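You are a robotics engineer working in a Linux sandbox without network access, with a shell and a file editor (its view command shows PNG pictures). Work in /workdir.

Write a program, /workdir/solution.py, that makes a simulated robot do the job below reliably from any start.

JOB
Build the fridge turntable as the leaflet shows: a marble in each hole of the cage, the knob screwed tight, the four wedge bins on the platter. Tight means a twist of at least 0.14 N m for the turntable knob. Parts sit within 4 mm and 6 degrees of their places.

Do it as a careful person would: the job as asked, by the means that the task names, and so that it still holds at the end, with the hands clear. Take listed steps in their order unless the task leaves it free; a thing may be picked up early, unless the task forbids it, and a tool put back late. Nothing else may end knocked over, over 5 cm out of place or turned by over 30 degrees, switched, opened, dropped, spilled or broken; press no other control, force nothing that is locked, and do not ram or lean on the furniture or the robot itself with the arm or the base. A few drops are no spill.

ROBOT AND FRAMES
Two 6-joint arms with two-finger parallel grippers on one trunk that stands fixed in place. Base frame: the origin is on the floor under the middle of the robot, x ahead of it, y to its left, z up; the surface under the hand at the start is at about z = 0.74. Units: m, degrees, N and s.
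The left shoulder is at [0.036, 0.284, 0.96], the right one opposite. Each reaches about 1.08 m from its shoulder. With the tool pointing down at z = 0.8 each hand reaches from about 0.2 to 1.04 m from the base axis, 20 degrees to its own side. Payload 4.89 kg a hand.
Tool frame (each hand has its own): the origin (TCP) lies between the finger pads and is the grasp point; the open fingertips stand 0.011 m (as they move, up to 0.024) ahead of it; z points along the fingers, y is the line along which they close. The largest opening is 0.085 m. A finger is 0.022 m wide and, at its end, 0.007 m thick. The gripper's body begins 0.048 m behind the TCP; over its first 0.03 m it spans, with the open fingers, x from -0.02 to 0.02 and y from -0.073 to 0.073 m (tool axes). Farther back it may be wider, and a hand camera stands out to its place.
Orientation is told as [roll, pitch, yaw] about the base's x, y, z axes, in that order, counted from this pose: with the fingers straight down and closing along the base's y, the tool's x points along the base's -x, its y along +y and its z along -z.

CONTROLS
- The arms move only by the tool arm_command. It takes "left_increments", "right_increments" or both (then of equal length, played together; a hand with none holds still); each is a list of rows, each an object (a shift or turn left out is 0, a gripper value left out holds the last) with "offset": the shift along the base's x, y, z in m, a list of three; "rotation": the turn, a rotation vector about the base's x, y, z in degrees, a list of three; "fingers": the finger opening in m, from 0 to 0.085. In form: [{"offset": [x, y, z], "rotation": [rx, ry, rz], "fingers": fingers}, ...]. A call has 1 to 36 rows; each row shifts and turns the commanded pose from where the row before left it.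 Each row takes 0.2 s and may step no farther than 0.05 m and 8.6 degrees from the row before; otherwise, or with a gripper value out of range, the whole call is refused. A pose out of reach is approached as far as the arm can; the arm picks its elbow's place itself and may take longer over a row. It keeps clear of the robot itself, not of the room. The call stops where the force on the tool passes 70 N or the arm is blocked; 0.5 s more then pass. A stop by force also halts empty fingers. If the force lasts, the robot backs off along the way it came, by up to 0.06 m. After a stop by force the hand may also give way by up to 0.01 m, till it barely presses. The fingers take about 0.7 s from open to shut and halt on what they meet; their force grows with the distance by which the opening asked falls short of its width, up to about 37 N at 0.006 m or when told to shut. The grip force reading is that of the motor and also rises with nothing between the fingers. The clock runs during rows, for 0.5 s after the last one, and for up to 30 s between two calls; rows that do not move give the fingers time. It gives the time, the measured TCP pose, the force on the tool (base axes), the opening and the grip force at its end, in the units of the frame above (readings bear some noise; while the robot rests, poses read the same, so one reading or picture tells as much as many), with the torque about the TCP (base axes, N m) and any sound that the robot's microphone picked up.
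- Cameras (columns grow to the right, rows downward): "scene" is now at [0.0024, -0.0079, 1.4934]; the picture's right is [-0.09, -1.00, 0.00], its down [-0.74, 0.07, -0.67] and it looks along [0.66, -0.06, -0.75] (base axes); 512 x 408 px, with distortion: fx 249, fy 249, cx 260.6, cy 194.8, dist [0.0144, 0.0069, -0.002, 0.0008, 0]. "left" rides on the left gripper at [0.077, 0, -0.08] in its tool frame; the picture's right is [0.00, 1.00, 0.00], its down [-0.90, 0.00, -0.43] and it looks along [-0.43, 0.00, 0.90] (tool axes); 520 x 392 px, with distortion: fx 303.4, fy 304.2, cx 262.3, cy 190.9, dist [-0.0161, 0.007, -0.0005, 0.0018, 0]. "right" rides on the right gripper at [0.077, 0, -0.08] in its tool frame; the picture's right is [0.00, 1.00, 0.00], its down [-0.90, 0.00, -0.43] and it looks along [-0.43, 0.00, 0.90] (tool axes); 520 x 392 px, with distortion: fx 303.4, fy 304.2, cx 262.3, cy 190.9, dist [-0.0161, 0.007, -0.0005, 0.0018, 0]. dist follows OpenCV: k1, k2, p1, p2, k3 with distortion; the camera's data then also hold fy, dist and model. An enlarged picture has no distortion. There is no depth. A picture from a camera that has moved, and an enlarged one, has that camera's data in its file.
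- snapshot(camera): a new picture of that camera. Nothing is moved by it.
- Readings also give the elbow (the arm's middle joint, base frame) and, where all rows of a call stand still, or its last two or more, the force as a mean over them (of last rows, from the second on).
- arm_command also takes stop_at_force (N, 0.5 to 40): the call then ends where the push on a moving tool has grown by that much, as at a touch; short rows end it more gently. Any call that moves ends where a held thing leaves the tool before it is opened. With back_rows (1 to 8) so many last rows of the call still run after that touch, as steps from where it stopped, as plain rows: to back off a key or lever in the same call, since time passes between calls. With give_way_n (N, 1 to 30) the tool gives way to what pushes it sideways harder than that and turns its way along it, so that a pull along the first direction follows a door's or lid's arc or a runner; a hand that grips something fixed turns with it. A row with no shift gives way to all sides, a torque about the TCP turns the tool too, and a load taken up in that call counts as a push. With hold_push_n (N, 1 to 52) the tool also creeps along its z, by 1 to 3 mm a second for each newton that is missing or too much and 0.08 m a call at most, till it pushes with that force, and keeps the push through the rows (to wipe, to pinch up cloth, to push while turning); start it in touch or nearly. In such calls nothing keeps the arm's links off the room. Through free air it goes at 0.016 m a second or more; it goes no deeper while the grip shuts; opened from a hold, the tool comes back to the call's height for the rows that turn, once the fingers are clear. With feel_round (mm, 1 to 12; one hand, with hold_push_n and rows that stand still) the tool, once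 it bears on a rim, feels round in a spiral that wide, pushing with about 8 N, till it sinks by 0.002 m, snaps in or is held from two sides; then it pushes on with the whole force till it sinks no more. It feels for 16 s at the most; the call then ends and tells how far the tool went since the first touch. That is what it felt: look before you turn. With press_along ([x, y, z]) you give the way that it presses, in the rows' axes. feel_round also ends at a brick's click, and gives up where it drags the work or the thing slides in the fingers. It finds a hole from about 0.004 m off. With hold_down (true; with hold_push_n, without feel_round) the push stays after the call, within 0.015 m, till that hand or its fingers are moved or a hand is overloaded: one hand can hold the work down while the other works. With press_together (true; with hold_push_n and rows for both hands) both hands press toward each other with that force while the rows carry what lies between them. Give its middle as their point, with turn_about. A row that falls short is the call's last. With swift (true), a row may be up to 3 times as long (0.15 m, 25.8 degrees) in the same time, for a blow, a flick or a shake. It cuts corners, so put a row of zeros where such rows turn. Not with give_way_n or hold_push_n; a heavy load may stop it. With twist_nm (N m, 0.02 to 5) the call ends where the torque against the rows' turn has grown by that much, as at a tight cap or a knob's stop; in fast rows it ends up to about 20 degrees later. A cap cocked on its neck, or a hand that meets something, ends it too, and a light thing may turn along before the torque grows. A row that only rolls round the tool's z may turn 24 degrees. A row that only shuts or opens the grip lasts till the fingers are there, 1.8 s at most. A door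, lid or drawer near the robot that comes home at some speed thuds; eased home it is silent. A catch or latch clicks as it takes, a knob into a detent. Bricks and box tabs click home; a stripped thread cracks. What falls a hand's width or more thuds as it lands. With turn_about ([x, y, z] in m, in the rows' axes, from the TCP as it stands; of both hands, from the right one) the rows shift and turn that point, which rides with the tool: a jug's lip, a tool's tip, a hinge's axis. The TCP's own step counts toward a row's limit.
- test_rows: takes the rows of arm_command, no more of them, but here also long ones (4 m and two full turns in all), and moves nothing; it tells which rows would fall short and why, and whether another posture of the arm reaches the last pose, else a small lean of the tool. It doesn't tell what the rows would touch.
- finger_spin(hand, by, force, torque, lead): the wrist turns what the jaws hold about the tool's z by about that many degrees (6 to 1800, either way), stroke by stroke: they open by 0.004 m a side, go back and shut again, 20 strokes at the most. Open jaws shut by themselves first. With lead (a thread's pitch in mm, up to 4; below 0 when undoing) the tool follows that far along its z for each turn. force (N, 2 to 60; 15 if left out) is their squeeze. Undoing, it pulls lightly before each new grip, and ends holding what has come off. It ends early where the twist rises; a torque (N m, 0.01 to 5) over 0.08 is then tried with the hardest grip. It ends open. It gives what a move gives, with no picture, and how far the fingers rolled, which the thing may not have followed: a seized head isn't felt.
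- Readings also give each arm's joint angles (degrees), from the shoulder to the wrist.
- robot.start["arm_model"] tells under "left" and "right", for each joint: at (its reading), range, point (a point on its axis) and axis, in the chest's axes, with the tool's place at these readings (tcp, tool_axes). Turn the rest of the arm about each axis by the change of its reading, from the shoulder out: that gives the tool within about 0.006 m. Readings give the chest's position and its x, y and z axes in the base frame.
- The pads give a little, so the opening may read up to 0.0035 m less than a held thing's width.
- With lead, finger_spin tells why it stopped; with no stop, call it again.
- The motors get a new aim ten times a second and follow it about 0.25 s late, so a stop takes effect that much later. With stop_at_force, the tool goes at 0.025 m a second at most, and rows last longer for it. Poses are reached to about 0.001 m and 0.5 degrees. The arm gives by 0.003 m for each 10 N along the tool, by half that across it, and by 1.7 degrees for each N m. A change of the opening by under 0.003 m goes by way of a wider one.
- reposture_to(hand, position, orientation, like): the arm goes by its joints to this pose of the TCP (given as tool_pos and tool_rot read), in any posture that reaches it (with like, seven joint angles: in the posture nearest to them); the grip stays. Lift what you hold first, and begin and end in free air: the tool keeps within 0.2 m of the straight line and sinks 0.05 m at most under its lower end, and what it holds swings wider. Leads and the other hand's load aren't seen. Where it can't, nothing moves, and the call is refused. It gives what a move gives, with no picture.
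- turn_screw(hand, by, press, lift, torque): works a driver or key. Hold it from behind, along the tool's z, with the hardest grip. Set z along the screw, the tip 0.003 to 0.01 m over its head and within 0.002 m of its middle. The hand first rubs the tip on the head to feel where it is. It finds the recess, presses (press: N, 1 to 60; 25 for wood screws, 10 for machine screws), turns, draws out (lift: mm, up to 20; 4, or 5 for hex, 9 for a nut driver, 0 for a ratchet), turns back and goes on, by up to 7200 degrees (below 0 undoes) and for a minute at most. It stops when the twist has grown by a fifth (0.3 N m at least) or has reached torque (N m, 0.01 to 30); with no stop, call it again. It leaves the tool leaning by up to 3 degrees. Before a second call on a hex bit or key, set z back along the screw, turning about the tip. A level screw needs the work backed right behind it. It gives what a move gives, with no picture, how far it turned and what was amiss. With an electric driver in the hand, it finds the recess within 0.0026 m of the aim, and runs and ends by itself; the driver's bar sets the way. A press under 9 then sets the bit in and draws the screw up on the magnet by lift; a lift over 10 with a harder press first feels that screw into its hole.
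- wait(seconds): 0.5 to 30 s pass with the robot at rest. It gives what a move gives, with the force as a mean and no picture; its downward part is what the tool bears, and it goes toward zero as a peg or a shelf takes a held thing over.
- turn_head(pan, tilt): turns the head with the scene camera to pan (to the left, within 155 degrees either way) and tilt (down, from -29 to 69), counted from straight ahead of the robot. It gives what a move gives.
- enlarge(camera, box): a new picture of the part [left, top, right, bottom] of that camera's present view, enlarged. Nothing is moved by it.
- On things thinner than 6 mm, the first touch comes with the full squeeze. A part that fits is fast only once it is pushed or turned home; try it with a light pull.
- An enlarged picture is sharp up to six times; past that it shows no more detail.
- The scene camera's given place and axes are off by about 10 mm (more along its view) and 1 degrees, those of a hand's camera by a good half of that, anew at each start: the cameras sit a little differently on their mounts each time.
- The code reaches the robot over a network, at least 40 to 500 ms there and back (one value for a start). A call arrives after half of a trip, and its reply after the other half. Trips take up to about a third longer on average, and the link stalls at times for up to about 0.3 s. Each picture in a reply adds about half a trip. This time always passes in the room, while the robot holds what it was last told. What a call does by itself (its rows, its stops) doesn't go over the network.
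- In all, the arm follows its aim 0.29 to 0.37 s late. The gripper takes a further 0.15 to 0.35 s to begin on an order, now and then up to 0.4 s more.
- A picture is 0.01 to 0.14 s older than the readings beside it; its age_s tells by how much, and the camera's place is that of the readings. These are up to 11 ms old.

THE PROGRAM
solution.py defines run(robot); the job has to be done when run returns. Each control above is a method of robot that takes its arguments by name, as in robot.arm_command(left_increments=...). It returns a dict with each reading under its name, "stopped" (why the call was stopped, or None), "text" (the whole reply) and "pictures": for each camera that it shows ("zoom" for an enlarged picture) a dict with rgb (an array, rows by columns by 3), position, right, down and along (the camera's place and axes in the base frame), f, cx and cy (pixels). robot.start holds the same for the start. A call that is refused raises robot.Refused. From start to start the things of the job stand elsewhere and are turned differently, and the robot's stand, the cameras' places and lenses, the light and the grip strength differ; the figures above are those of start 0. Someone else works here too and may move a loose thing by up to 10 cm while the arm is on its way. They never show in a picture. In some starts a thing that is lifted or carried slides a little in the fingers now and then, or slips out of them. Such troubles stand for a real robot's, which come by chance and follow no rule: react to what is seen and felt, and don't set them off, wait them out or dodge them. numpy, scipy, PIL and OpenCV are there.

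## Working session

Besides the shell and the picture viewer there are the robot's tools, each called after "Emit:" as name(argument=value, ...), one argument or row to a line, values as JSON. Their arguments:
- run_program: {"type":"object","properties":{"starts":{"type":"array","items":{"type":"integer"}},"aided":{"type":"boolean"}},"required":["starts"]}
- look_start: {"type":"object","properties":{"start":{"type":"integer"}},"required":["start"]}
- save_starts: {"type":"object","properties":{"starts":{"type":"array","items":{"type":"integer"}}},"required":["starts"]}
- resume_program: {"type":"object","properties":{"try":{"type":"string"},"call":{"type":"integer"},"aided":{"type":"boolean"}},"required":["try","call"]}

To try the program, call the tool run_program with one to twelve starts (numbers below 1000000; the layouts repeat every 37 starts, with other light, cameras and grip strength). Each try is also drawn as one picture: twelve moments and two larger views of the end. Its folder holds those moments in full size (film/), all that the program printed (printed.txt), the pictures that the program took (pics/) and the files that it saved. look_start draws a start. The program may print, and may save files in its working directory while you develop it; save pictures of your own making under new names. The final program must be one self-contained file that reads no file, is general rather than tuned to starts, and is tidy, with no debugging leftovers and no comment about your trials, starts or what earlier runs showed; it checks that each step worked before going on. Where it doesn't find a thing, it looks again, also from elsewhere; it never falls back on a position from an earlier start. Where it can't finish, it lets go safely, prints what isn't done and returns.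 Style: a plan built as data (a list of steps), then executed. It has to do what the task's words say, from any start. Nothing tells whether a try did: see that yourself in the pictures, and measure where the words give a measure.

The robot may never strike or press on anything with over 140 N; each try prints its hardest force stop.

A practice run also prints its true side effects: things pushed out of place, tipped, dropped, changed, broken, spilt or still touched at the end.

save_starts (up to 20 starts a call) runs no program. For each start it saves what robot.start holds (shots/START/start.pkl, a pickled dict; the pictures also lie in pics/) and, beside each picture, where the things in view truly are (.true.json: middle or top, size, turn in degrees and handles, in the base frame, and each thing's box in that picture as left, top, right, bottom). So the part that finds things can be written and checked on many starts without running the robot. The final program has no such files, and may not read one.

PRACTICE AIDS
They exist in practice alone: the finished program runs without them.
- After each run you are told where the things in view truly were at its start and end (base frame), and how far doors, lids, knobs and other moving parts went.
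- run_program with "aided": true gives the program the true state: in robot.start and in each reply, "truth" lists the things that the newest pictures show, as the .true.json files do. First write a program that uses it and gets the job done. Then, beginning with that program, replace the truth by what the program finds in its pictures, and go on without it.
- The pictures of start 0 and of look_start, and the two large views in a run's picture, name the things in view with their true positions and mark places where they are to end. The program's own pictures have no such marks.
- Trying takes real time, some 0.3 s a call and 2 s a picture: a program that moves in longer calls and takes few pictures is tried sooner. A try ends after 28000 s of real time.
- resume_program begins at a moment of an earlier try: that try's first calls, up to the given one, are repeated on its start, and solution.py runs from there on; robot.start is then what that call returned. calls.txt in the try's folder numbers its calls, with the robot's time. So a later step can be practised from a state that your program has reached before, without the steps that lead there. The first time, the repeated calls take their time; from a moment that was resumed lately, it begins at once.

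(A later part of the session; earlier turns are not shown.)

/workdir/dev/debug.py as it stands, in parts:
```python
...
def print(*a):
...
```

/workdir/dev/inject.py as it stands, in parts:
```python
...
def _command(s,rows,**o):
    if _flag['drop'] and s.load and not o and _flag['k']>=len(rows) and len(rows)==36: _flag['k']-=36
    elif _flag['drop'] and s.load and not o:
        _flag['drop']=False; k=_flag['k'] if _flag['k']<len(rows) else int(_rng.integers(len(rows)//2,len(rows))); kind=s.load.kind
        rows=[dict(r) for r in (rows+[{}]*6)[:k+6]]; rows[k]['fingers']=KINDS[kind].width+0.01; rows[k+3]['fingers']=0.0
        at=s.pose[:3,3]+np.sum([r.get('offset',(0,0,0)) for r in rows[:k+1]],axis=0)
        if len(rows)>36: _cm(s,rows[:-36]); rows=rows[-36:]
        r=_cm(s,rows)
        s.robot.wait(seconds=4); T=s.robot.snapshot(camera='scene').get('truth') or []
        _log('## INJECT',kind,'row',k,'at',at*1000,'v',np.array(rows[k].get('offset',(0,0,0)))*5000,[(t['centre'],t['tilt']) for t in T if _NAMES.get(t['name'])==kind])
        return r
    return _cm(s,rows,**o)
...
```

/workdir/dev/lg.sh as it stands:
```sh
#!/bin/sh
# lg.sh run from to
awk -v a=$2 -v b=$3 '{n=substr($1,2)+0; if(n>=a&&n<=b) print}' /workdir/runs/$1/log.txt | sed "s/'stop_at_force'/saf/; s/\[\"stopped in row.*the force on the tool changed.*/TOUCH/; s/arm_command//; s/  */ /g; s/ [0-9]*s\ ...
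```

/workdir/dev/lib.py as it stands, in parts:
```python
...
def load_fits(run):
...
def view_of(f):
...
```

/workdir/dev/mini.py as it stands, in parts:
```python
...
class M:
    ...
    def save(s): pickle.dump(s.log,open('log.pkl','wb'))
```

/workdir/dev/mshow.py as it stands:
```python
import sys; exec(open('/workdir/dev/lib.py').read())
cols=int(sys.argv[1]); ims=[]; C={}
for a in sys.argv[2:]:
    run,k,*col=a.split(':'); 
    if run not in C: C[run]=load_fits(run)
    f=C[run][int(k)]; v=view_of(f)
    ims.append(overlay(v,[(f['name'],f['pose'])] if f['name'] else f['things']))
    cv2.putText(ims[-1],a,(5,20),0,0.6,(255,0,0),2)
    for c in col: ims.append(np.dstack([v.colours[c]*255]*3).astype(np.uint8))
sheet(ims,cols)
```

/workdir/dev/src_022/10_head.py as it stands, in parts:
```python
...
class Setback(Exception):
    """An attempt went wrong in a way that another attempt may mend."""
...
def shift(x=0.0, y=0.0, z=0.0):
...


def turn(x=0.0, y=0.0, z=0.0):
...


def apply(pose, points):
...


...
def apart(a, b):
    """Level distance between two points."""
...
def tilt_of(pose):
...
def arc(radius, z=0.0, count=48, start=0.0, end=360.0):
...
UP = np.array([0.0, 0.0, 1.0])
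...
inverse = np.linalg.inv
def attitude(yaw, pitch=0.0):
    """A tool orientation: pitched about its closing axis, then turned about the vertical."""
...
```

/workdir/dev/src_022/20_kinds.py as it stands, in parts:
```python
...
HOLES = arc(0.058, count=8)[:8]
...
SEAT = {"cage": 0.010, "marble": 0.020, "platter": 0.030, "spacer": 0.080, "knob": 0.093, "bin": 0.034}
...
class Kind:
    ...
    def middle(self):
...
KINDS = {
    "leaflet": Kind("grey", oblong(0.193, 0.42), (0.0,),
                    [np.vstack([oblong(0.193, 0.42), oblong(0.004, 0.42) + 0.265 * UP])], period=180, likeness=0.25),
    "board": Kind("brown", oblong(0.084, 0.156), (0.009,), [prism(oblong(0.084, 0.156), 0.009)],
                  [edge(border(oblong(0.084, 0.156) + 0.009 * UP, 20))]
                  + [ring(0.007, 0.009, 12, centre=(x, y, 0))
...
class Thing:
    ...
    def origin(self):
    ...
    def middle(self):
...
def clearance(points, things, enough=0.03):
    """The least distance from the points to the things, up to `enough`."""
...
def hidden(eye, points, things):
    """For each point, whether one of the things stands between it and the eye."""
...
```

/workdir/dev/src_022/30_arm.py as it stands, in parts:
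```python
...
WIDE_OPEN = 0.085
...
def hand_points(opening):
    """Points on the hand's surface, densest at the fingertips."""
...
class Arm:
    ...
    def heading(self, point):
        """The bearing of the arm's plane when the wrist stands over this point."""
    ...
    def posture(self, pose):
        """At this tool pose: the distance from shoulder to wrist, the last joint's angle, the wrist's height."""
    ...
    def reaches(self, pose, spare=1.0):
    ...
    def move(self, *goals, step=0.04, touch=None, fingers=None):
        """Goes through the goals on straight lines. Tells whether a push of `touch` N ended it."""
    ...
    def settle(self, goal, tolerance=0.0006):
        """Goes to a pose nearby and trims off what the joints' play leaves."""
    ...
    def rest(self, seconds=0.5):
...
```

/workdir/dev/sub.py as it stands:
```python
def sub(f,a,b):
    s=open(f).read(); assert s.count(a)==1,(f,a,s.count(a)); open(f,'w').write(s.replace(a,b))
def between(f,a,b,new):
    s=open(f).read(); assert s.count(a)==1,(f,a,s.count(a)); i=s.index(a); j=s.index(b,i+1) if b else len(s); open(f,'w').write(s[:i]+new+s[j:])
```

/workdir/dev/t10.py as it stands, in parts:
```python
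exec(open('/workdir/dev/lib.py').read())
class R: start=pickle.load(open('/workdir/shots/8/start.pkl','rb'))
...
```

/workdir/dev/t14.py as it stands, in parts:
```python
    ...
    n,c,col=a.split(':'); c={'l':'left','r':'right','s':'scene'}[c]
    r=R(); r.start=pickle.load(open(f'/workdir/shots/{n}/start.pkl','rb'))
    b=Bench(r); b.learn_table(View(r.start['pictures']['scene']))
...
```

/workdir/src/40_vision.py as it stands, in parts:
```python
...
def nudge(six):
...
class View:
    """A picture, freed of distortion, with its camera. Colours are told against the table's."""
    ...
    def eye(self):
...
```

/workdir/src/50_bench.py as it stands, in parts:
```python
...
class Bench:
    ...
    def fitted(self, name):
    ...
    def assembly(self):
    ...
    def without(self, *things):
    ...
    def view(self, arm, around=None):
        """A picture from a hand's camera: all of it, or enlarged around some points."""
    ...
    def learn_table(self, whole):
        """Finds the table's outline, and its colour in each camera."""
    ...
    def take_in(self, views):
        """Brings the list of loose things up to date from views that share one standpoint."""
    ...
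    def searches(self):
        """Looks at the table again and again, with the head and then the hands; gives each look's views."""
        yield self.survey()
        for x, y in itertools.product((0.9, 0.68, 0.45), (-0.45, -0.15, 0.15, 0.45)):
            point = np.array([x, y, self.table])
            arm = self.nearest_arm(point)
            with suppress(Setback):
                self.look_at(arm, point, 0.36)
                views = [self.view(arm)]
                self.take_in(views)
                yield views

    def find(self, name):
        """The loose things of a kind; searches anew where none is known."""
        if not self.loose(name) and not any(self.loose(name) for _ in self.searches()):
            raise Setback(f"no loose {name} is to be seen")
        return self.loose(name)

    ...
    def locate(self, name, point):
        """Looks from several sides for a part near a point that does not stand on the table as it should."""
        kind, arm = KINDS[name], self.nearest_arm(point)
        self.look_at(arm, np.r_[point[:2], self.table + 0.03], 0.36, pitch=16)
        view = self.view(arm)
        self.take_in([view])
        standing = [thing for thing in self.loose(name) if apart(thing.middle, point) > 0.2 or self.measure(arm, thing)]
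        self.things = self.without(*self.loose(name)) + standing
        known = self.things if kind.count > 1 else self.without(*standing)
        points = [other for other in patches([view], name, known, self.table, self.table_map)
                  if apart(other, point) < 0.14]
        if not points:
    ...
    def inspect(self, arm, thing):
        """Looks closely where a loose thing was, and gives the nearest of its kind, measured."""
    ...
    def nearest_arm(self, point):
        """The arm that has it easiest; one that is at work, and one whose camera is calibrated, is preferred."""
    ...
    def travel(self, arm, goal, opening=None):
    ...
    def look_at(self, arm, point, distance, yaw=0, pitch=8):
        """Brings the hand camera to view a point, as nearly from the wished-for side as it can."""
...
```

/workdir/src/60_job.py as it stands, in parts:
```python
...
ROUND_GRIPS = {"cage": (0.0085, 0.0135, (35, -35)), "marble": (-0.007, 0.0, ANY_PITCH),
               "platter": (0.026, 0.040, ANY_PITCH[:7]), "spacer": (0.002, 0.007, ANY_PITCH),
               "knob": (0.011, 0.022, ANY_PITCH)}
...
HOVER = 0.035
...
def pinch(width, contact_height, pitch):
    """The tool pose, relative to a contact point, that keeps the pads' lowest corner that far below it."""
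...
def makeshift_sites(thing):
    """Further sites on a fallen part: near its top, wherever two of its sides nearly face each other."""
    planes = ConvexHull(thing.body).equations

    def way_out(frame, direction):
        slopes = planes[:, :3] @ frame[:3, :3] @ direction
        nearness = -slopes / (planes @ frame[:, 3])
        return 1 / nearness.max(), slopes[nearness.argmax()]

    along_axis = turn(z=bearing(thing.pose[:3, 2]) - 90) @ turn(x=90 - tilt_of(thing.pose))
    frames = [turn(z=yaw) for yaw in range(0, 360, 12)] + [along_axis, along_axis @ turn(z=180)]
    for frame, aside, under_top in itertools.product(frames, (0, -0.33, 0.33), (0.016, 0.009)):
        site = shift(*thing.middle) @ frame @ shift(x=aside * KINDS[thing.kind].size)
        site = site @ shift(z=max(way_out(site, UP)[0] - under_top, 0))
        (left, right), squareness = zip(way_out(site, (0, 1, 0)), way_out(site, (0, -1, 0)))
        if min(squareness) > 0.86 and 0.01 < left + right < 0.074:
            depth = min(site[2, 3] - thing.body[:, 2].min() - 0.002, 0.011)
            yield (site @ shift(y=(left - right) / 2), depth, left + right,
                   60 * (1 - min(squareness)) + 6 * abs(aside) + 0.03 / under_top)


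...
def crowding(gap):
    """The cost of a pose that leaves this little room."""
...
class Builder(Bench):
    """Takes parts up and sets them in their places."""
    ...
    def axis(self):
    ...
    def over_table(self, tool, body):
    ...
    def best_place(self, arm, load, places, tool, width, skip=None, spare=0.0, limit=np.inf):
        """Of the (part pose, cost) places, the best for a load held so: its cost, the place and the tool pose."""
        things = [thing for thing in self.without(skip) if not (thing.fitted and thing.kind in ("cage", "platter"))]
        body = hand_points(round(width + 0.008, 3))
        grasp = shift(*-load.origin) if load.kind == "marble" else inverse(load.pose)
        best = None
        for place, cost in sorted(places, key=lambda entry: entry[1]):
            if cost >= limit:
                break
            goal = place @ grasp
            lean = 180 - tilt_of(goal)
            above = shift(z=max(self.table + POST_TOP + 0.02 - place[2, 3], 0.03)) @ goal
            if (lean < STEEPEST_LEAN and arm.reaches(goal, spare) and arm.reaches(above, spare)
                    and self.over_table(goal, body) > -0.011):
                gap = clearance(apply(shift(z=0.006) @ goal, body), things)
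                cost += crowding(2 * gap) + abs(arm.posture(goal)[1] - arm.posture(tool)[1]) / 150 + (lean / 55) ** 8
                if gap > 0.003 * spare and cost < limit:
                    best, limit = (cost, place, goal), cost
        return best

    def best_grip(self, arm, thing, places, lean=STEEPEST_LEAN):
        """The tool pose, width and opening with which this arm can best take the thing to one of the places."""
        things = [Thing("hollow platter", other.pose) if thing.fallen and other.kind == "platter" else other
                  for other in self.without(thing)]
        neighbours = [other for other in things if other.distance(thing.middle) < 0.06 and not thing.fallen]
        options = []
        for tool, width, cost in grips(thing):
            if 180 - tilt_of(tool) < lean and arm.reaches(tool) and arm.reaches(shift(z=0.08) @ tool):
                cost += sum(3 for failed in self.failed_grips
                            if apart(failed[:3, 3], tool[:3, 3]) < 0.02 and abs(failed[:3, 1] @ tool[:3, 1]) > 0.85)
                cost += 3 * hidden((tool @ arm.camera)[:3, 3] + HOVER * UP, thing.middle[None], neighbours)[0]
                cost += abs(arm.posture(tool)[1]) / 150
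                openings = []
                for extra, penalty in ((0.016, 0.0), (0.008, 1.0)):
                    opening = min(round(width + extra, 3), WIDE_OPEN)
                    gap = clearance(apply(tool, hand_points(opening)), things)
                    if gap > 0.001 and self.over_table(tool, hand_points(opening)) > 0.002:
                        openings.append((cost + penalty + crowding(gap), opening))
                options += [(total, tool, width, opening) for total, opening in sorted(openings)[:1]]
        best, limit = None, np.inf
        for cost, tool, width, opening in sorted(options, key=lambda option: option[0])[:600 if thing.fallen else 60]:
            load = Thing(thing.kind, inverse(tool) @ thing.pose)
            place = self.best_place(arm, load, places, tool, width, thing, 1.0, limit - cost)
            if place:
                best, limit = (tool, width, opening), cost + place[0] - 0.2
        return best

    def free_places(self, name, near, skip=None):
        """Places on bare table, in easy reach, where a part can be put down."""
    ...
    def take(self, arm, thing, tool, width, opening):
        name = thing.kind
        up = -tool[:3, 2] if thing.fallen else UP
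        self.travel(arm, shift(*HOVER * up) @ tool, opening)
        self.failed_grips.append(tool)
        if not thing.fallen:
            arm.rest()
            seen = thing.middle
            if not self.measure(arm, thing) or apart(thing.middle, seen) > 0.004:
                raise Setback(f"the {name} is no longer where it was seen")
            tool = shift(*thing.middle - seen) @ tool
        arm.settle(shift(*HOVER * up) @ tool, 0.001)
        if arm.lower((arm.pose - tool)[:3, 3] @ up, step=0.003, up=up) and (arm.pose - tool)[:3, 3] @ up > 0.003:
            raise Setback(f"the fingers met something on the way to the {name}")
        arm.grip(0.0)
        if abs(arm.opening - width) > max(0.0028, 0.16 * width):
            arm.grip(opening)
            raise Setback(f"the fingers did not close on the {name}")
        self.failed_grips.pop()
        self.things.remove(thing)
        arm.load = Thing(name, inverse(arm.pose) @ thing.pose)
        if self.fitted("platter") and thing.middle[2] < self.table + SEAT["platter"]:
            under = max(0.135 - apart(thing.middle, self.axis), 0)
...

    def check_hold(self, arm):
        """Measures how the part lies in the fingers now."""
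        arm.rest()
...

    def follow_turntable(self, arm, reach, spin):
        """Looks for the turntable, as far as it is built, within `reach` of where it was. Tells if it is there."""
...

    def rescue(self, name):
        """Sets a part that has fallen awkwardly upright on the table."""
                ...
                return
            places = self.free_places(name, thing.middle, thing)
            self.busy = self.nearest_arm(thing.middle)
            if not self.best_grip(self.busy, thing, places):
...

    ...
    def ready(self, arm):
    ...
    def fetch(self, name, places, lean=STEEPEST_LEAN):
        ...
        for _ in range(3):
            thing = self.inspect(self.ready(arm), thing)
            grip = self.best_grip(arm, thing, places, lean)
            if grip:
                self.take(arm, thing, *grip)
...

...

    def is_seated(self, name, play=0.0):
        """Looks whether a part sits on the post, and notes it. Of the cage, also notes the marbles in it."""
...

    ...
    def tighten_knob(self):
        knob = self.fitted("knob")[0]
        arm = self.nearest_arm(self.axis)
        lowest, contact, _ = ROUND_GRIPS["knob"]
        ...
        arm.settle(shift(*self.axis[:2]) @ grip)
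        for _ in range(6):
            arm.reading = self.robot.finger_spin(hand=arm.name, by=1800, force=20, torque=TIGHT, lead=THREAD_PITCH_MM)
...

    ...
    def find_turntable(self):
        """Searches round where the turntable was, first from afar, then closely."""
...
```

Emit:
run_program(
  starts=[76,77,78,79,80,81],
  aided=true,
)

```text
start 76: the program ran to its end; ended at 1846 s after 849 calls; force stops 0; side effects: none; picture: runs/023_start76/film.png
truly, at the start (base frame, m): turntable base middle [0.735, -0.1, 0.792], turned -90.0 degrees; marble cage middle [0.62, -0.315, 0.749], turned 2.0 degrees; marble middle [0.825, -0.284, 0.75], turned 107.0 degrees; marble middle [0.737, -0.269, 0.75], turned -9.0 degrees; marble middle [0.574, -0.174, 0.75], turned 175.0 degrees; marble middle [0.883, -0.222, 0.75], turned 113.0 degrees; marble middle [0.904, 0.224, 0.75], turned 147.0 degrees; marble middle [0.927, -0.283, 0.75], turned 157.0 degrees; marble middle [0.97, -0.174, 0.75], turned 58.0 degrees; turntable platter middle [0.703, 0.148, 0.765], turned 15.0 degrees; spacer middle [0.976, -0.342, 0.746], turned -149.0 degrees; wedge bin middle [0.66, -0.536, 0.767], turned 109.0 degrees; wedge bin middle [0.906, -0.509, 0.767], turned 172.0 degrees; wedge bin middle [0.925, 0.078, 0.767], turned -90.0 degrees; wedge bin middle [0.838, 0.362, 0.767], turned -168.0 degrees; turntable knob middle [0.75, -0.383, 0.755], turned -86.0 degrees
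truly, at the end (base frame, m): turntable platter middle [0.735, -0.098, 0.795], turned -19.0 degrees; spacer middle [0.735, -0.098, 0.826], turned -138.0 degrees; wedge bin middle [0.666, -0.13, 0.801], turned 160.0 degrees; wedge bin middle [0.768, -0.168, 0.801], turned -110.0 degrees; wedge bin middle [0.803, -0.064, 0.801], turned -19.0 degrees; wedge bin middle [0.701, -0.029, 0.801], turned 71.0 degrees; turntable knob middle [0.735, -0.099, 0.848], turned 91.0 degrees
[56] setback: the fingers did not close on the cage | [104] setback: the cage slipped out of the right hand | [401] setback: the platter slipped out of the left hand | [537] setback: the knob slipped out of the right hand | [619] setback: the bin slipped out of the right hand | [680] setback: the bin slipped out of the right hand | [773] setback: the bin slipped out of the left hand | pics 281 cpu 293

start 77: the program ran to its end; ended at 1241 s after 559 calls; force stops 0; side effects: none; picture: runs/023_start77/film.png
truly, at the start (base frame, m): turntable base middle [0.545, -0.063, 0.792], turned 155.0 degrees; marble cage middle [0.654, -0.308, 0.749], turned -82.0 degrees; marble middle [0.823, -0.232, 0.75], turned 41.0 degrees; marble middle [0.832, -0.282, 0.75], turned -153.0 degrees; marble middle [0.768, -0.317, 0.75], turned -142.0 degrees; marble middle [0.819, 0.051, 0.75], turned 133.0 degrees; marble middle [0.922, -0.217, 0.75], turned -96.0 degrees; marble middle [0.926, -0.175, 0.75], turned -137.0 degrees; marble middle [0.733, -0.13, 0.75], turned -172.0 degrees; marble middle [0.845, -0.352, 0.75], turned -48.0 degrees; turntable platter middle [0.623, 0.224, 0.765], turned 102.0 degrees; spacer middle [0.911, -0.272, 0.746], turned -86.0 degrees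; wedge bin middle [0.635, -0.476, 0.767], turned -116.0 degrees; wedge bin middle [0.82, -0.52, 0.767], turned 12.0 degrees; wedge bin middle [0.954, 0.076, 0.767], turned 20.0 degrees; wedge bin middle [0.911, 0.29, 0.767], turned -164.0 degrees
truly, at the end (base frame, m): turntable base middle [0.545, -0.063, 0.792], turned 155.0 degrees; marble cage middle [0.545, -0.064, 0.759], turned -75.0 degrees; marble middle [0.531, -0.009, 0.76], turned 178.0 degrees; marble middle [0.603, -0.048, 0.76], turned 0.0 degrees; marble middle [0.493, -0.034, 0.76], turned -97.0 degrees; marble middle [0.573, -0.011, 0.76], turned 77.0 degrees; turntable platter middle [0.545, -0.064, 0.795], turned 75.0 degrees; spacer middle [0.612, -0.104, 0.78], turned -53.0 degrees; wedge bin middle [0.635, -0.476, 0.767], turned -116.0 degrees; wedge bin middle [0.82, -0.52, 0.767], turned 12.0 degrees; wedge bin middle [0.954, 0.076, 0.767], turned 20.0 degrees; wedge bin middle [0.911, 0.29, 0.767], turned -164.0 degrees; turntable knob middle [0.872, -0.209, 0.755], turned -93.0 degrees
[60] setback: the cage slipped out of the right hand | [382] setback: the spacer slipped out of the right hand | [407] setback: the left hand cannot get at the spacer | [418] setback: the spacer is no longer where it was seen | [443] setback: the left hand cannot get at the spacer | [454] setback: the spacer is no longer where it was seen | [479] setback: the left hand cannot get at the spacer | [490] setback: the spacer is no longer where it was seen | [515] setback: the left hand cannot get at the spacer | [526] setback: the spacer is no longer where it was seen | [551] setback: the left hand cannot get at the spacer | [559] Not done: spacer on the post; knob on the thread; knob screwed tight; bin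 1 on the platter; bin 2 on the platt | pics 206 cpu 314

start 78: the program ran to its end; ended at 1870 s after 765 calls; force stops 0; side effects: none; picture: runs/023_start78/film.png
truly, at the start (base frame, m): turntable base middle [0.645, 0.032, 0.792], turned -93.0 degrees; marble cage middle [0.614, -0.163, 0.749], turned -94.0 degrees; marble middle [0.802, -0.055, 0.75], turned 89.0 degrees; marble middle [0.776, 0.266, 0.75], turned -180.0 degrees; marble middle [0.5, -0.062, 0.75], turned -80.0 degrees; marble middle [0.826, 0.166, 0.75], turned 134.0 degrees; marble middle [0.841, -0.106, 0.75], turned -93.0 degrees; marble middle [0.81, -0.226, 0.75], turned 159.0 degrees; marble middle [0.522, 0.102, 0.75], turned -155.0 degrees; marble middle [0.803, -0.106, 0.75], turned -99.0 degrees; turntable platter middle [0.505, 0.35, 0.765], turned 77.0 degrees; spacer middle [0.876, 0.012, 0.746], turned 103.0 degrees; wedge bin middle [0.629, -0.369, 0.767], turned 0.0 degrees; wedge bin middle [0.867, -0.327, 0.767], turned 84.0 degrees; wedge bin middle [0.903, 0.28, 0.767], turned -129.0 degrees; wedge bin middle [0.937, 0.446, 0.767], turned 30.0 degrees
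truly, at the end (base frame, m): turntable platter middle [0.644, 0.031, 0.795], turned 45.0 degrees; spacer middle [0.644, 0.031, 0.826], turned 93.0 degrees; wedge bin middle [0.721, 0.031, 0.801], turned -45.0 degrees; wedge bin middle [0.644, -0.045, 0.801], turned -135.0 degrees; wedge bin middle [0.566, 0.032, 0.801], turned 135.0 degrees; wedge bin middle [0.646, 0.109, 0.801], turned 44.0 degrees; turntable knob middle [0.644, 0.032, 0.848], turned 131.0 degrees
[57] setback: the cage slipped out of the right hand | [88] setback: the cage slipped out of the right hand | [100] setback: the cage does not lie as expected | [421] setback: the platter slipped out of the left hand | [520] setback: the knob slipped out of the right hand | [607] setback: the bin slipped out of the right hand | [693] setback: the bin slipped out of the left hand | pics 254 cpu 271

start 79: the program ran to its end; ended at 2116 s after 756 calls; force stops 0; side effects: none; picture: runs/023_start79/film.png
truly, at the start (base frame, m): turntable base middle [0.585, 0.1, 0.792], turned -90.0 degrees; marble cage middle [0.546, -0.102, 0.749], turned -105.0 degrees; marble middle [0.825, 0.112, 0.75], turned 103.0 degrees; marble middle [0.698, -0.008, 0.75], turned -99.0 degrees; marble middle [0.768, -0.091, 0.75], turned 9.0 degrees; marble middle [0.83, 0.238, 0.75], turned -177.0 degrees; marble middle [0.831, 0.043, 0.75], turned 70.0 degrees; marble middle [0.746, -0.131, 0.75], turned 105.0 degrees; marble middle [0.775, -0.018, 0.75], turned -27.0 degrees; marble middle [0.789, 0.165, 0.759], turned 91.0 degrees; turntable platter middle [0.518, 0.41, 0.765], turned -133.0 degrees; spacer middle [0.755, -0.33, 0.746], turned -96.0 degrees; wedge bin middle [0.408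, -0.28, 0.767], turned 76.0 degrees; wedge bin middle [0.733, -0.229, 0.767], turned -157.0 degrees; wedge bin middle [0.791, 0.332, 0.767], turned -118.0 degrees; wedge bin middle [0.792, 0.574, 0.767], turned 2.0 degrees
truly, at the end (base frame, m): turntable platter middle [0.584, 0.1, 0.795], turned -167.0 degrees; spacer middle [0.584, 0.1, 0.826], turned -53.0 degrees; wedge bin middle [0.649, 0.06, 0.801], turned -76.0 degrees; wedge bin middle [0.543, 0.035, 0.801], turned -167.0 degrees; wedge bin middle [0.624, 0.164, 0.801], turned 13.0 degrees; wedge bin middle [0.518, 0.139, 0.801], turned 102.0 degrees; turntable knob middle [0.585, 0.1, 0.848], turned 119.0 degrees; chilli jar middle [0.553, -0.891, 0.779], turned -113.0 degrees
[236] setback: the marble slipped out of the left hand | [353] setback: the platter slipped out of the left hand | [481] setback: the knob slipped out of the right hand | [683] setback: the bin slipped out of the left hand | pics 230 cpu 291

start 80: the program ran to its end; ended at 1581 s after 879 calls; force stops 0; side effects: none; picture: runs/023_start80/film.png
truly, at the start (base frame, m): turntable base middle [0.556, -0.002, 0.792], turned -83.0 degrees; marble cage middle [0.616, -0.191, 0.749], turned -91.0 degrees; marble middle [0.86, 0.095, 0.75], turned 73.0 degrees; marble middle [0.774, -0.106, 0.75], turned -179.0 degrees; marble middle [0.726, 0.084, 0.759], turned -121.0 degrees; marble middle [0.688, 0.026, 0.75], turned 22.0 degrees; marble middle [0.789, -0.014, 0.759], turned -166.0 degrees; marble middle [0.731, -0.079, 0.75], turned -140.0 degrees; marble middle [0.819, -0.108, 0.75], turned -115.0 degrees; marble middle [0.832, -0.211, 0.75], turned 23.0 degrees; turntable platter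 middle [0.547, 0.267, 0.765], turned -163.0 degrees; spacer middle [0.78, -0.159, 0.746], turned 77.0 degrees; wedge bin middle [0.48, -0.367, 0.767], turned -59.0 degrees; wedge bin middle [0.666, -0.346, 0.767], turned -103.0 degrees; wedge bin middle [0.833, 0.226, 0.767], turned 157.0 degrees; wedge bin middle [0.779, 0.379, 0.767], turned -112.0 degrees
truly, at the end (base frame, m): turntable platter middle [0.556, -0.002, 0.795], turned 168.0 degrees; wedge bin middle [0.48, -0.367, 0.767], turned -59.0 degrees; wedge bin middle [0.666, -0.346, 0.767], turned -103.0 degrees; wedge bin middle [0.833, 0.226, 0.767], turned 157.0 degrees; wedge bin middle [0.779, 0.379, 0.767], turned -112.0 degrees; turntable knob middle [0.837, -0.302, 0.755], turned 12.0 degrees
[305] setback: the platter slipped out of the left hand | [323] setback: the spacer slipped out of the right hand | [443] setback: no loose spacer is to be seen | [564] setback: no loose spacer is to be seen | [685] setback: no loose spacer is to be seen | [806] setback: no loose spacer is to be seen | [879] Not done: spacer on the post; knob on the thread; knob screwed tight; bin 1 on the platter; bin 2 on the platt | pics 331 cpu 198

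start 81: the program ran to its end; ended at 2190 s after 837 calls; force stops 0; side effects: none; picture: runs/023_start81/film.png
truly, at the start (base frame, m): turntable base middle [0.613, 0.01, 0.792], turned 5.0 degrees; marble cage middle [0.697, -0.291, 0.749], turned -173.0 degrees; marble middle [0.904, 0.057, 0.75], turned -2.0 degrees; marble middle [0.722, 0.011, 0.75], turned -86.0 degrees; marble middle [0.928, -0.356, 0.75], turned 155.0 degrees; marble middle [0.95, -0.005, 0.75], turned 29.0 degrees; marble middle [0.812, -0.185, 0.75], turned -142.0 degrees; marble middle [0.926, -0.265, 0.75], turned -74.0 degrees; marble middle [0.831, -0.245, 0.75], turned -19.0 degrees; marble middle [0.859, -0.35, 0.75], turned 61.0 degrees; turntable platter middle [0.574, 0.277, 0.765], turned -27.0 degrees; spacer middle [0.726, -0.149, 0.746], turned -174.0 degrees; wedge bin middle [0.556, -0.502, 0.767], turned 33.0 degrees; wedge bin middle [0.738, -0.481, 0.767], turned -152.0 degrees; wedge bin middle [0.88, 0.172, 0.767], turned -127.0 degrees; wedge bin middle [0.902, 0.414, 0.767], turned 17.0 degrees
truly, at the end (base frame, m): turntable platter middle [0.574, -0.096, 0.795], turned -108.0 degrees; spacer middle [0.573, -0.096, 0.826], turned -41.0 degrees; wedge bin middle [0.643, -0.062, 0.801], turned -19.0 degrees; wedge bin middle [0.608, -0.165, 0.801], turned -108.0 degrees; wedge bin middle [0.505, -0.131, 0.801], turned 162.0 degrees; wedge bin middle [0.537, -0.029, 0.801], turned 73.0 degrees; turntable knob middle [0.574, -0.096, 0.848], turned 116.0 degrees
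[60] setback: the cage slipped out of the right hand | [285] setback: the marble slipped out of the right hand | [406] setback: the marble slipped out of the left hand | [475] setback: the platter slipped out of the left hand | [493] setback: the spacer slipped out of the right hand | [621] setback: the knob slipped out of the right hand | [762] setback: the bin slipped out of the left hand | pics 274 cpu 351
```

```bash
cd /workdir && for s in 76 77 78 79 80 81; do echo == $s; grep -E "INJECT|SIL#" runs/023_start$s/log.txt | sed 's/  */ /g; s/ [0-9]*s\]/]/; s/## INJECT/I/' | awk '/I (bin|marble)/{sub(/\] \[\(.*/,"]")}1' | cut -c1-150 | head -14; done; sh dev/lg.sh 023_start76 48 56 200
```

```text
== 76
[82] SIL#29 cage q 0.88 at [ 538.3 -277.9 747.3] tilt 0.8 yaw -108.1 ERR [ 0.3 0.1 -1.7] truetilt 0 yaw 3.0
[103] I cage row 18 at [ 642.5 -271.2 892.6] v [ 0. 0. 12.5] [([0.639, -0.267, 0.749], 0)]
[130] SIL#45 cage q 0.90 at [ 639.8 -266.8 747.4] tilt 0.3 yaw -107.2 ERR [ 0.8 0.2 -1.6] truetilt 0 yaw -1.0
[400] I platter row 11 at [713. 77.4 908.2] v [ 13.7 -103.7 -0.1] [([0.711, 0.076, 0.774], 5)]
[427] SIL#146 platter q 0.93 at [712. 73.9 770.4] tilt 4.9 yaw 65.3 ERR [ 1. -2.1 -3.6] truetilt 5 yaw 11.0
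[457] SIL#154 platter q 0.99 at [571. 149.1 765.4] tilt 0.5 yaw 49.4 ERR [ 1. -0.9 0.4] truetilt 0 yaw 6.0
[536] I knob row 15 at [ 694.4 -261.4 809.6] v [-26.3 58. 0. ] [([0.694, -0.259, 0.755], 0)]
[563] SIL#185 knob q 0.94 at [ 694.1 -259.1 753.1] tilt 2.1 yaw 15.5 ERR [ 0.1 -0.1 -1.9] truetilt 0 yaw -16.0
[618] I bin row 13 at [ 730.6 -403. 828.5] v [56.9 71.3 -0.1]
[679] I bin row 27 at [ 587.6 -190.4 861.6] v [69.3 72.4 7.1]
[706] SIL#230 bin q 0.96 at [ 593.7 -173.6 787.7] tilt 43.7 yaw 162.7 ERR [-0.3 -0.6 9.7] truetilt 45 yaw 162.0
[772] I bin row 7 at [879.9 139.4 830.7] v [-100.4 26.8 1.1]
== 77
[59] I cage row 12 at [ 619.3 -217.9 886.4] v [-45.3 102. 3.7] [([0.615, -0.216, 0.749], 0)]
[86] SIL#30 cage q 0.86 at [ 616. -216.5 747.5] tilt 1.0 yaw 60.1 ERR [ 1. -0.5 -1.5] truetilt 0 yaw -77.0
[381] I spacer row 28 at [ 611.8 -102.4 875.6] v [-91. 51.4 11.6] [([0.612, -0.104, 0.78], 0)]
[407] SIL#135 spacer q 0.84 at [ 612.5 -103.8 779.4] tilt 2.6 yaw -150.9 ERR [ 0.5 0.2 -0.6] truetilt 0 yaw -53.0
[443] SIL#148 spacer q 0.92 at [ 612.6 -103.9 779.6] tilt 2.5 yaw 103.5 ERR [ 0.6 0.1 -0.4] truetilt 0 yaw -53.0
[479] SIL#161 spacer q 0.84 at [ 612.6 -103.9 779.4] tilt 1.9 yaw -149.9 ERR [ 0.6 0.1 -0.6] truetilt 0 yaw -53.0
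[515] SIL#174 spacer q 0.84 at [ 612.6 -103.9 779.8] tilt 1.7 yaw 129.8 ERR [ 0.6 0.1 -0.2] truetilt 0 yaw -53.0
[551] SIL#187 spacer q 0.84 at [ 612.7 -103.8 779.7] tilt 1.0 yaw -106.5 ERR [ 0.7 0.2 -0.3] truetilt 0 yaw -53.0
== 78
[56] I cage row 15 at [644. -4.5 893.8] v [ 16.9 107.7 -0.2] [([0.639, -0.021, 0.764], 0)]
[82] SIL#28 cage q 0.84 at [639.2 -20.1 761.3] tilt 1.1 yaw -160.7 ERR [ 0.2 0.9 -2.7] truetilt 0 yaw -95.0
[126] SIL#43 cage q 0.90 at [637.7 -74.3 754.5] tilt 8.5 yaw 178.3 ERR [ 0.7 1.7 -6.5] truetilt 9 yaw -97.0
[153] SIL#51 cage q 0.89 at [ 630.8 -209.6 747.7] tilt 0.7 yaw -73.2 ERR [ 0.8 0.4 -1.3] truetilt 0 yaw -96.0
[420] I platter row 5 at [504.1 343.1 824.1] v [ -4.3 -39.4 -0. ] [([0.505, 0.346, 0.765], 0)]
[447] SIL#151 platter q 0.99 at [504.9 346.5 765.7] tilt 0.8 yaw -156.5 ERR [-0.1 0.5 0.7] truetilt 0 yaw 78.0
[519] I knob row 23 at [ 609.4 -120.8 860.1] v [ 0. 0. 74.1] [([0.609, -0.118, 0.755], 0)]
[546] SIL#183 knob q 0.93 at [ 608.3 -117.4 752.8] tilt 1.0 yaw 119.3 ERR [-0.7 0.6 -2.2] truetilt 0 yaw 6.0
[606] I bin row 13 at [ 739.5 -202.1 829.7] v [54.9 87.9 -0.1]
[692] I bin row 25 at [437.1 206.7 828.9] v [-114.7 -11.5 -0.1]
== 79
[235] I marble row 25 at [641.3 191.8 814.2] v [-93.5 -46.6 0. ]
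[352] I platter row 22 at [554.4 242.6 908.8] v [ 23.6 -108.6 -0. ] [([0.551, 0.24, 0.781], 9)]
[379] SIL#129 platter q 0.82 at [551.3 237.7 774.5] tilt 8.9 yaw -10.7 ERR [ 0.3 -2.3 -6.5] truetilt 9 yaw -147.0
[406] SIL#137 platter q 0.99 at [509.4 387.7 765. ] tilt 0.6 yaw -51.3 ERR [0.4 0.7 0. ] truetilt 0 yaw -136.0
[480] I knob row 27 at [564.2 6.1 881.1] v [13.8 60.7 7. ] [([0.582, 0.044, 0.793], 156)]
[507] SIL#167 knob q 0.85 at [585. 45.4 792.4] tilt 156.4 yaw -108.4 ERR [ 3. 1.4 -0.6] truetilt 156 yaw 64.0
[536] SIL#174 knob q 0.91 at [514.7 -88.7 758. ] tilt 92.1 yaw -110.6 ERR [-0.3 0.3 -0. ] truetilt 92 yaw -98.0
[563] SIL#182 knob q 0.94 at [509.3 -87.9 752.7] tilt 1.9 yaw 128.8 ERR [-0.7 0.1 -2.3] truetilt 0 yaw -42.0
[682] I bin row 6 at [785.3 305.5 827.9] v [-52.9 -3.5 0.1]
== 80
[304] I platter row 23 at [555.3 -2.2 907.8] v [ 0. 0. -7.3] [([0.556, -0.002, 0.795], 0)]
[322] I spacer row 12 at [687.5 -94.3 863.4] v [-85.6 60.2 12.6] [([0.655, -0.011, 0.746], 180)]
== 81
[59] I cage row 28 at [591.8 -81.8 887.4] v [ 27.4 102.8 3.4] [([0.588, -0.085, 0.762], 10)]
[86] SIL#30 cage q 0.90 at [589.2 -83.5 755.4] tilt 9.2 yaw -34.2 ERR [ 1.2 1.5 -6.6] truetilt 10 yaw -157.0
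[115] SIL#38 cage q 0.92 at [ 450.3 -210.7 747.1] tilt 0.9 yaw -169.5 ERR [ 0.3 0.3 -1.9] truetilt 0 yaw -152.0
[284] I marble row 17 at [ 653.9 -107.1 805.8] v [-58.4 80. 2.2]
[405] I marble row 9 at [811.7 86.4 804.4] v [-104.9 30.2 0.8]
[474] I platter row 21 at [615.7 9.4 908.3] v [ 2.5 -16.7 -0. ] [([0.614, 0.01, 0.795], 0)]
[492] I spacer row 11 at [672.7 -72.3 873.2] v [-61.7 87.3 11.6] [([0.642, -0.049, 0.78], 180)]
[518] SIL#169 spacer q 0.97 at [641.3 -48.6 779.6] tilt 4.5 yaw 81.5 ERR [-0.7 0.4 -0.4] truetilt 180 yaw -103.0
[546] SIL#177 spacer q 0.96 at [ 529.4 -143.8 779.5] tilt 1.0 yaw 12.8 ERR [ 0.4 0.2 -0.5] truetilt 180 yaw -44.0
[575] SIL#185 spacer q 0.94 at [ 449.5 -270.5 745.3] tilt 2.1 yaw -164.4 ERR [ 0.5 -0.5 -0.7] truetilt 180 yaw -57.0
[620] I knob row 15 at [ 759.5 -186.9 809. ] v [-62.9 -4.6 0. ] [([0.758, -0.185, 0.755], 0)]
[647] SIL#208 knob q 0.94 at [ 758. -185.7 753.2] tilt 4.7 yaw -73.9 ERR [-0. -0.7 -1.8] truetilt 0 yaw -38.0
[704] I bin row 21 at [ 617.4 -242.2 862.1] v [16.9 71.2 5.7]
[761] I bin row 6 at [852. 140.2 830.4] v [-112.2 -18.4 -0. ]
[50] fit#20 take/measure cage q 1.00 at [ 620.2 -315. 749.1] moved [-0.2 -0.1 0. ] tilt 0.0 yaw 2.3 col 0.71 ERR [ 0.2 -0. 0.1] tt 0 yawerr 0.3
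[54] right {saf: 4.0} [0.6238, -0.3149, 0.7729] [0.4, 35.3, 2.5] F [0.3, 0.2, -0.3] Tz 0.0 w 0.0503 []
[56] ## setback: the fingers did not close on the cage
```

```bash
cd /workdir && sh dev/lg.sh 023_start81 518 534 190; sed -n '/^\[5\(19\|2[0-9]\)\]/p' runs/023_start81/moves.txt | cut -c1-85; python3 dev/mshow.py 4 023_start81:169 023_start81:170 023_start81:177 023_start77:135 && python3 -c "
from PIL import Image; i=Image.open('view/a.png'); i.resize((1500,283)).save('view/a.png')"
```

```text
[518] SIL#169 spacer q 0.97 at [641.3 -48.6 779.6] tilt 4.5 yaw 81.5 ERR [-0.7 0.4 -0.4] tt 180 yaw -103.0
[518] take right spacer [641.3 -48.6 779.6] lean 5 posture 0.561 -72 1.03 open 0.044 gap -10.0
[521] right {saf: 4.0} [0.6399, -0.0504, 0.8005] [4.5, -0.5, -50.5] F [0.0, -0.4, -0.3] Tz 0.02 w 0.0435 []
[522] taken w 0.031
[524] right {saf: 4.0} [0.5475, -0.1793, 0.8034] [1.5, 0.1, -74.4] F [6.4, 0.1, 0.5] Tz -0.55 w 0.0176 TOUCH
[529] fit#173 find_turntable/follow_turntable base q 0.64 at [572.3 -96.3 791.1] moved [ -41.3 -105.8 0. ] tilt 0.0 yaw 31.2 col 1.00 ERR [-1.7 -0.3 -0.9] tt 0
[532] fit#174 find_turntable/follow_turntable base q 0.92 at [572.8 -96.3 791.1] moved [ 0.6 -0. 0. ] tilt 0.0 yaw 31.2 col 1.00 ERR [-1.2 -0.3 -0.9] tt 0
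[519] arm_command [0.6364, -0.0501, 0.8329] [4.5, -0.5, -50.5] w0.0435 J[21.1, 35.0, 
[520] arm_command [0.6371, -0.0511, 0.8339] [4.5, -0.5, -50.5] w0.0435 J[20.9, 34.9, 
[521] arm_command [0.6399, -0.0504, 0.8005] [4.5, -0.5, -50.5] w0.0435 J[20.9, 38.1, 
[522] arm_command [0.6403, -0.0496, 0.8006] [4.5, -0.4, -50.8] w0.0313 J[21.0, 38.2, 
[523] arm_command [0.5446, -0.1785, 0.8029] [1.2, 0.3, -73.4] w0.0194 J[12.0, 24.0, 0
[524] arm_command [0.5475, -0.1793, 0.8034] [1.5, 0.1, -74.4] w0.0176 J[11.9, 24.1, 0
[525] arm_command [0.5476, -0.1782, 0.8038] [1.5, 0.3, -74.4] w0.0272 J[11.9, 24.2, 0
[526] arm_command [0.5452, -0.1786, 0.8423] [1.5, 0.3, -73.4] w0.0274 J[11.9, 19.6, 0
[527] arm_command [0.6606, 0.0041, 1.0753] [-0.5, 15.9, -3.2] w0.0854 J[22.6, 43.9, 0
[528] wait [0.6605, 0.004, 1.0752] [-0.5, 15.9, -3.3] w0.0854 J[22.6, 43.9, 0.0, 36.2
```

View /workdir/view/a.png

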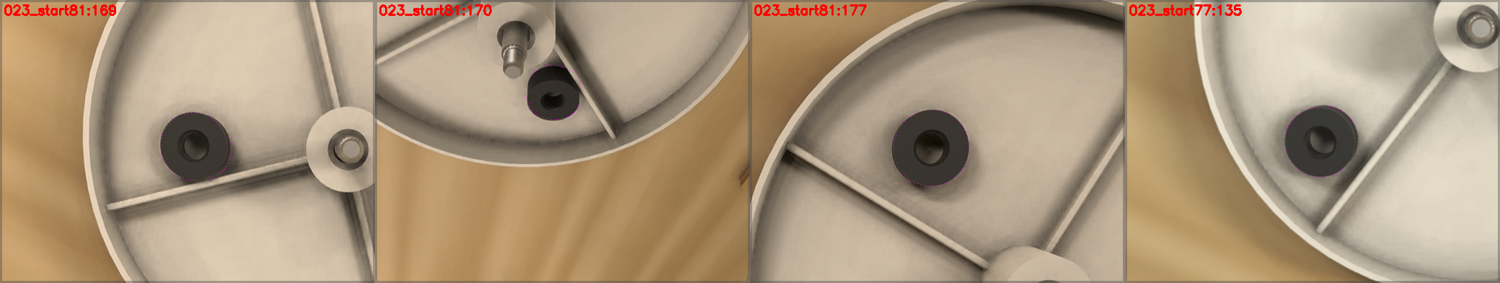

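```bash
cd /workdir && python3 - <<'E'
exec(open('dev/sub.py').read())
f='src/60_job.py'
sub(f,'''    for frame, aside, under_top in itertools.product(frames, (0, -0.33, 0.33), (0.016, 0.009)):''','''    for frame, aside, under_top in itertools.product(frames, (0, -0.33, 0.33), (0.016, 0.009, 0.0015)):''')
sub(f,'''- 0.002, 0.011)
            yield''','''- 0.002, under_top, 0.011)
            yield''')
sub(f,'6 * abs(aside) + 0.03 / under_top)','6 * abs(aside) + 1 + 0.015 / under_top)')
between(f,'''            if 180 - tilt_of(tool) < lean and arm.reaches(tool)''','''        best, limit = None, np.inf''','''            if (180 - tilt_of(tool) > lean or not arm.reaches(tool) or not arm.reaches(shift(z=0.08) @ tool)
                    or clearance(apply(tool, hand_points(round(width, 3))), things, 0.002) < 0.0007):
                continue
            cost += sum(3 for failed in self.failed_grips
                        if apart(failed[:3, 3], tool[:3, 3]) < 0.02 and abs(failed[:3, 1] @ tool[:3, 1]) > 0.85)
            cost += 3 * hidden((tool @ arm.camera)[:3, 3] + HOVER * UP, thing.middle[None], neighbours)[0]
            cost += abs(arm.posture(tool)[1]) / 150
            openings = []
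            for extra, penalty in ((0.016, 0.0), (0.008, 1.0)):
                opening = min(round(width + extra, 3), WIDE_OPEN)
                gap = clearance(apply(tool, hand_points(opening)), things)
                if gap > 0.0007 and self.over_table(tool, hand_points(opening)) > 0.002:
                    openings.append((cost + penalty + crowding(gap), opening))
            options += [(total, tool, width, opening) for total, opening in sorted(openings)[:1]]
''')
between(f,'''        if self.fitted("platter") and thing.middle[2] < self.table + SEAT["platter"]:''','''
    def check_hold''','')
sub(f,'''    def rescue(self, name):''','''    def straddle(self, part):
        """Brings an open hand straight down round a part on the post."""
        arm, width = self.nearest_arm(self.axis), KINDS[part.kind].width
        lowest, contact, _ = ROUND_GRIPS[part.kind]
        grip = shift(z=part.origin[2] + contact) @ turn(z=arm.heading(self.axis)) @ pinch(width, contact - lowest, 0)
        self.travel(arm, shift(*self.axis[:2], HOVER) @ grip, width + 0.016)
        arm.rest()
        if not self.follow_turntable(arm, 0.004, 4):
            raise Setback("the turntable is no longer where it was seen")
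        arm.settle(shift(*self.axis[:2]) @ grip)
        return arm

    def uncover(self, thing):
        """Slides the turntable off a small part that has got under the platter's edge, if it has."""
        if (thing.kind not in ("spacer", "knob") or thing.middle[2] > self.table + SEAT["platter"]
                or apart(thing.middle, self.axis) > 0.133):
            return
        body = np.vstack([part.body for part in self.assembly()])
        others = self.without(thing, *self.assembly())
        ways = [way for way in arc(0.045, count=24)
                if way @ (self.axis - thing.middle) > 0 and clearance(body + way, others) > 0.01]
        if not ways:
            raise Setback(f"there is no room to slide the turntable off the {thing.kind}")
        way = max(ways, key=lambda way: apart(self.axis + way, thing.middle))
        arm = self.straddle(self.fitted("platter")[0])
        opening = arm.opening
        arm.grip(0.0)
        arm.move(shift(*way) @ arm.aim, step=0.003, touch=12)
        arm.grip(opening)
        self.find_turntable()

    def rescue(self, name):''')
sub(f,'''            places = self.free_places(name, thing.middle, thing)
''','''            self.uncover(thing)
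            places = self.free_places(name, thing.middle, thing)
''')
sub(f,'''            thing = self.inspect(self.ready(arm), thing)
''','''            thing = self.inspect(self.ready(arm), thing)
            self.uncover(thing)
''')
between(f,'''        knob = self.fitted("knob")[0]
''','''        for _ in range(6):''','''        arm = self.straddle(self.fitted("knob")[0])
''')
sub(f,'''        if abs(arm.opening - width) > max(0.0028, 0.16 * width):''','''        if not -max(0.0028, 0.16 * width) < arm.opening - width < max(0.0015, 3 * width ** 2):''')
f='src/50_bench.py'
between(f,'''        for x, y in itertools.product((0.9, 0.68, 0.45)''','''    def find(self''','''        looks = [(part.origin - apply(turn(z=yaw), (0.1, 0, 0.02)), yaw, -25)
                 for part in self.fitted("platter") for yaw in (145, 72, 0, -72, -145)]
        looks += [(np.array([x, y, self.table]), 0, 8) for x in (0.9, 0.68, 0.45) for y in (-0.45, -0.15, 0.15, 0.45)]
        for point, yaw, pitch in looks:
            arm = self.nearest_arm(point)
            with suppress(Setback):
                self.look_at(arm, point, 0.36, yaw - arm.heading(point), pitch)
                views = [self.view(arm)]
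                self.take_in(views)
                yield views

''')
sub(f,'self.look_at(arm, np.r_[point[:2], self.table + 0.03], 0.36, pitch=16)','self.look_at(arm, np.r_[point[:2], min(point[2], self.table + 0.03)], 0.36, pitch=16)')
between(f,'''        options = []
        for more_yaw, more_pitch''','''        arm.rest()


''' if False else None,'''        best = None
        changes = itertools.product(range(-180, 180, 30), (8, 0, -10, -20, -30, -40, -50))
        for more_yaw, more_pitch in sorted(changes, key=lambda change: abs(change[0]) + 5 * abs(change[1])):
            pose = (shift(*point) @ attitude(arm.heading(point) + yaw + more_yaw, max(pitch + more_pitch, -45))
                    @ shift(*(-distance * sight - arm.camera[:3, 3])))
            body = apply(pose, hand_points(WIDE_OPEN))
            if arm.reaches(pose) and body[:, 2].min() > self.table + 0.075 and clearance(body, self.things) > 0.025:
                blocked = hidden((pose @ arm.camera)[:3, 3], point[None], screens)[0]
                if best is None or not blocked:
                    best = pose
                if not blocked:
                    break
        if best is None:
            raise Setback(f"the {arm.name} camera cannot get a view")
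        self.travel(arm, best, WIDE_OPEN)
        arm.rest()


''')
E
grep -n "resume\|states" dev/*.py | head; sed -n '380,384p' runs/023_start77/calls.txt | cut -c1-150
```

```text
dev/debug.py:7:_S=dict(n=0,pics=0,clock=0,truth=None,fits=[],lines=[],short=[],states={},builder=None)
dev/solution_014_dev.py:1501:_S=dict(n=0,pics=0,clock=0,truth=None,fits=[],lines=[],short=[],states={},builder=None)
380 828.4 s wait
381 828.5 s snapshot
382 831.0 s arm_command
383 833.2 s arm_command
384 834.4 s wait
```

```bash
cd /workdir && python3 - <<'E'
exec(open('dev/sub.py').read())
f='src/60_job.py'
sub(f,'''        if not -max(0.0028, 0.16 * width) < arm.opening - width < max(0.0015, 3 * width ** 2):''','''        doubt = 0.0 if width == KINDS[name].width else 0.12 * width
        if not -0.0036 - doubt < arm.opening - width < 0.0025 + doubt:''')
E
cat > dev/mkresume.py <<'E'
# mkresume.py RUN "step title" -> dev/res.py : restores what the builder knew when that step began
exec(open('/workdir/dev/lib.py').read())
import re,base64,zlib
run,title=sys.argv[1:3]; n=int(run.split('start')[1])
class R: start=pickle.load(open(f'/workdir/shots/{n}/start.pkl','rb'))
L=open(f'/workdir/runs/{run}/log.txt').read(); idx=[s.title for s in PLAN].index(title)
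L=L[:L.index('done: '+PLAN[idx-1].title)]; last=int(re.findall(r'fit#(\d+)',L)[-1]); print('step begins after call',L.split('\n')[-1])
F=load_fits(run)[:last+1]; b=Builder(R); b.learn_table(View(R.start['pictures']['scene']))
errs={}
for f in F:
    v=view_of(f) if f['name'] is None else None
    if v:
        d=inverse(v.told_pose)@v.pose; who=min(b.table_tones,key=lambda k:np.abs(b.table_tones[k]-f['tone']).sum()+10*((k=='scene')!=(v.eye[2]>1.4)))
        errs[who]=np.r_[d[:3,3],Rotation.from_matrix(d[:3,:3]).as_rotvec(True)]; b.table_tones[who]=f['tone']; things=f['things']
seated={f['name']:f['pose'] for f in F if f['name'] and f['who']==['is_seated','sits'] and f['spans'][0]==0.005 and f['q']>0.5}
table=seated['cage'][2,3]-SEAT['cage']
T=[(k,p,False) for k,p in things if k not in seated and k not in('base','marble')]+[('base',shift(*seated['cage'][:2,3],table),True)]+[(k,p,True) for k,p in seated.items()]
T+=[('marble',shift(*h),True) for h in apply(seated['cage'],HOLES+0.01*UP)]
S=dict(start=R.start,errs=errs,tones=b.table_tones,map=b.table_map,table=table,T=T,idx=idx)
open('/workdir/dev/res.py','w').write('''
import base64,zlib
_Z=_pk.loads(zlib.decompress(base64.b64decode(%r)))
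_bi0=Builder.__init__
def _binit(s,robot):
    now=robot.start; robot.start=_Z['start']; _bi0(s,robot)
    for a in s.arms: a.reading=now; a.aim=a.pose; a.mount_error=_Z['errs'][a.name]; a.camera=a.camera@nudge(a.mount_error); a.focus=a.pose[:3,3]
    s.head_error=_Z['errs']['scene']; s.table_tones=_Z['tones']; s.table_map=_Z['map']; s.table=_Z['table']; s.things=[Thing(*t) for t in _Z['T']]
Builder.__init__=_binit
PLAN=PLAN[_Z['idx']:_Z['idx']+%s]
'''%(base64.b64encode(zlib.compress(pickle.dumps(S))),sys.argv[3]))
E
python3 dev/mkresume.py 023_start80 "spacer on the post" 1 && ./build.sh dev dev/res.py
```

```text
step begins after call [308 641s] ## 
1888 solution.py
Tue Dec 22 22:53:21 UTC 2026
```

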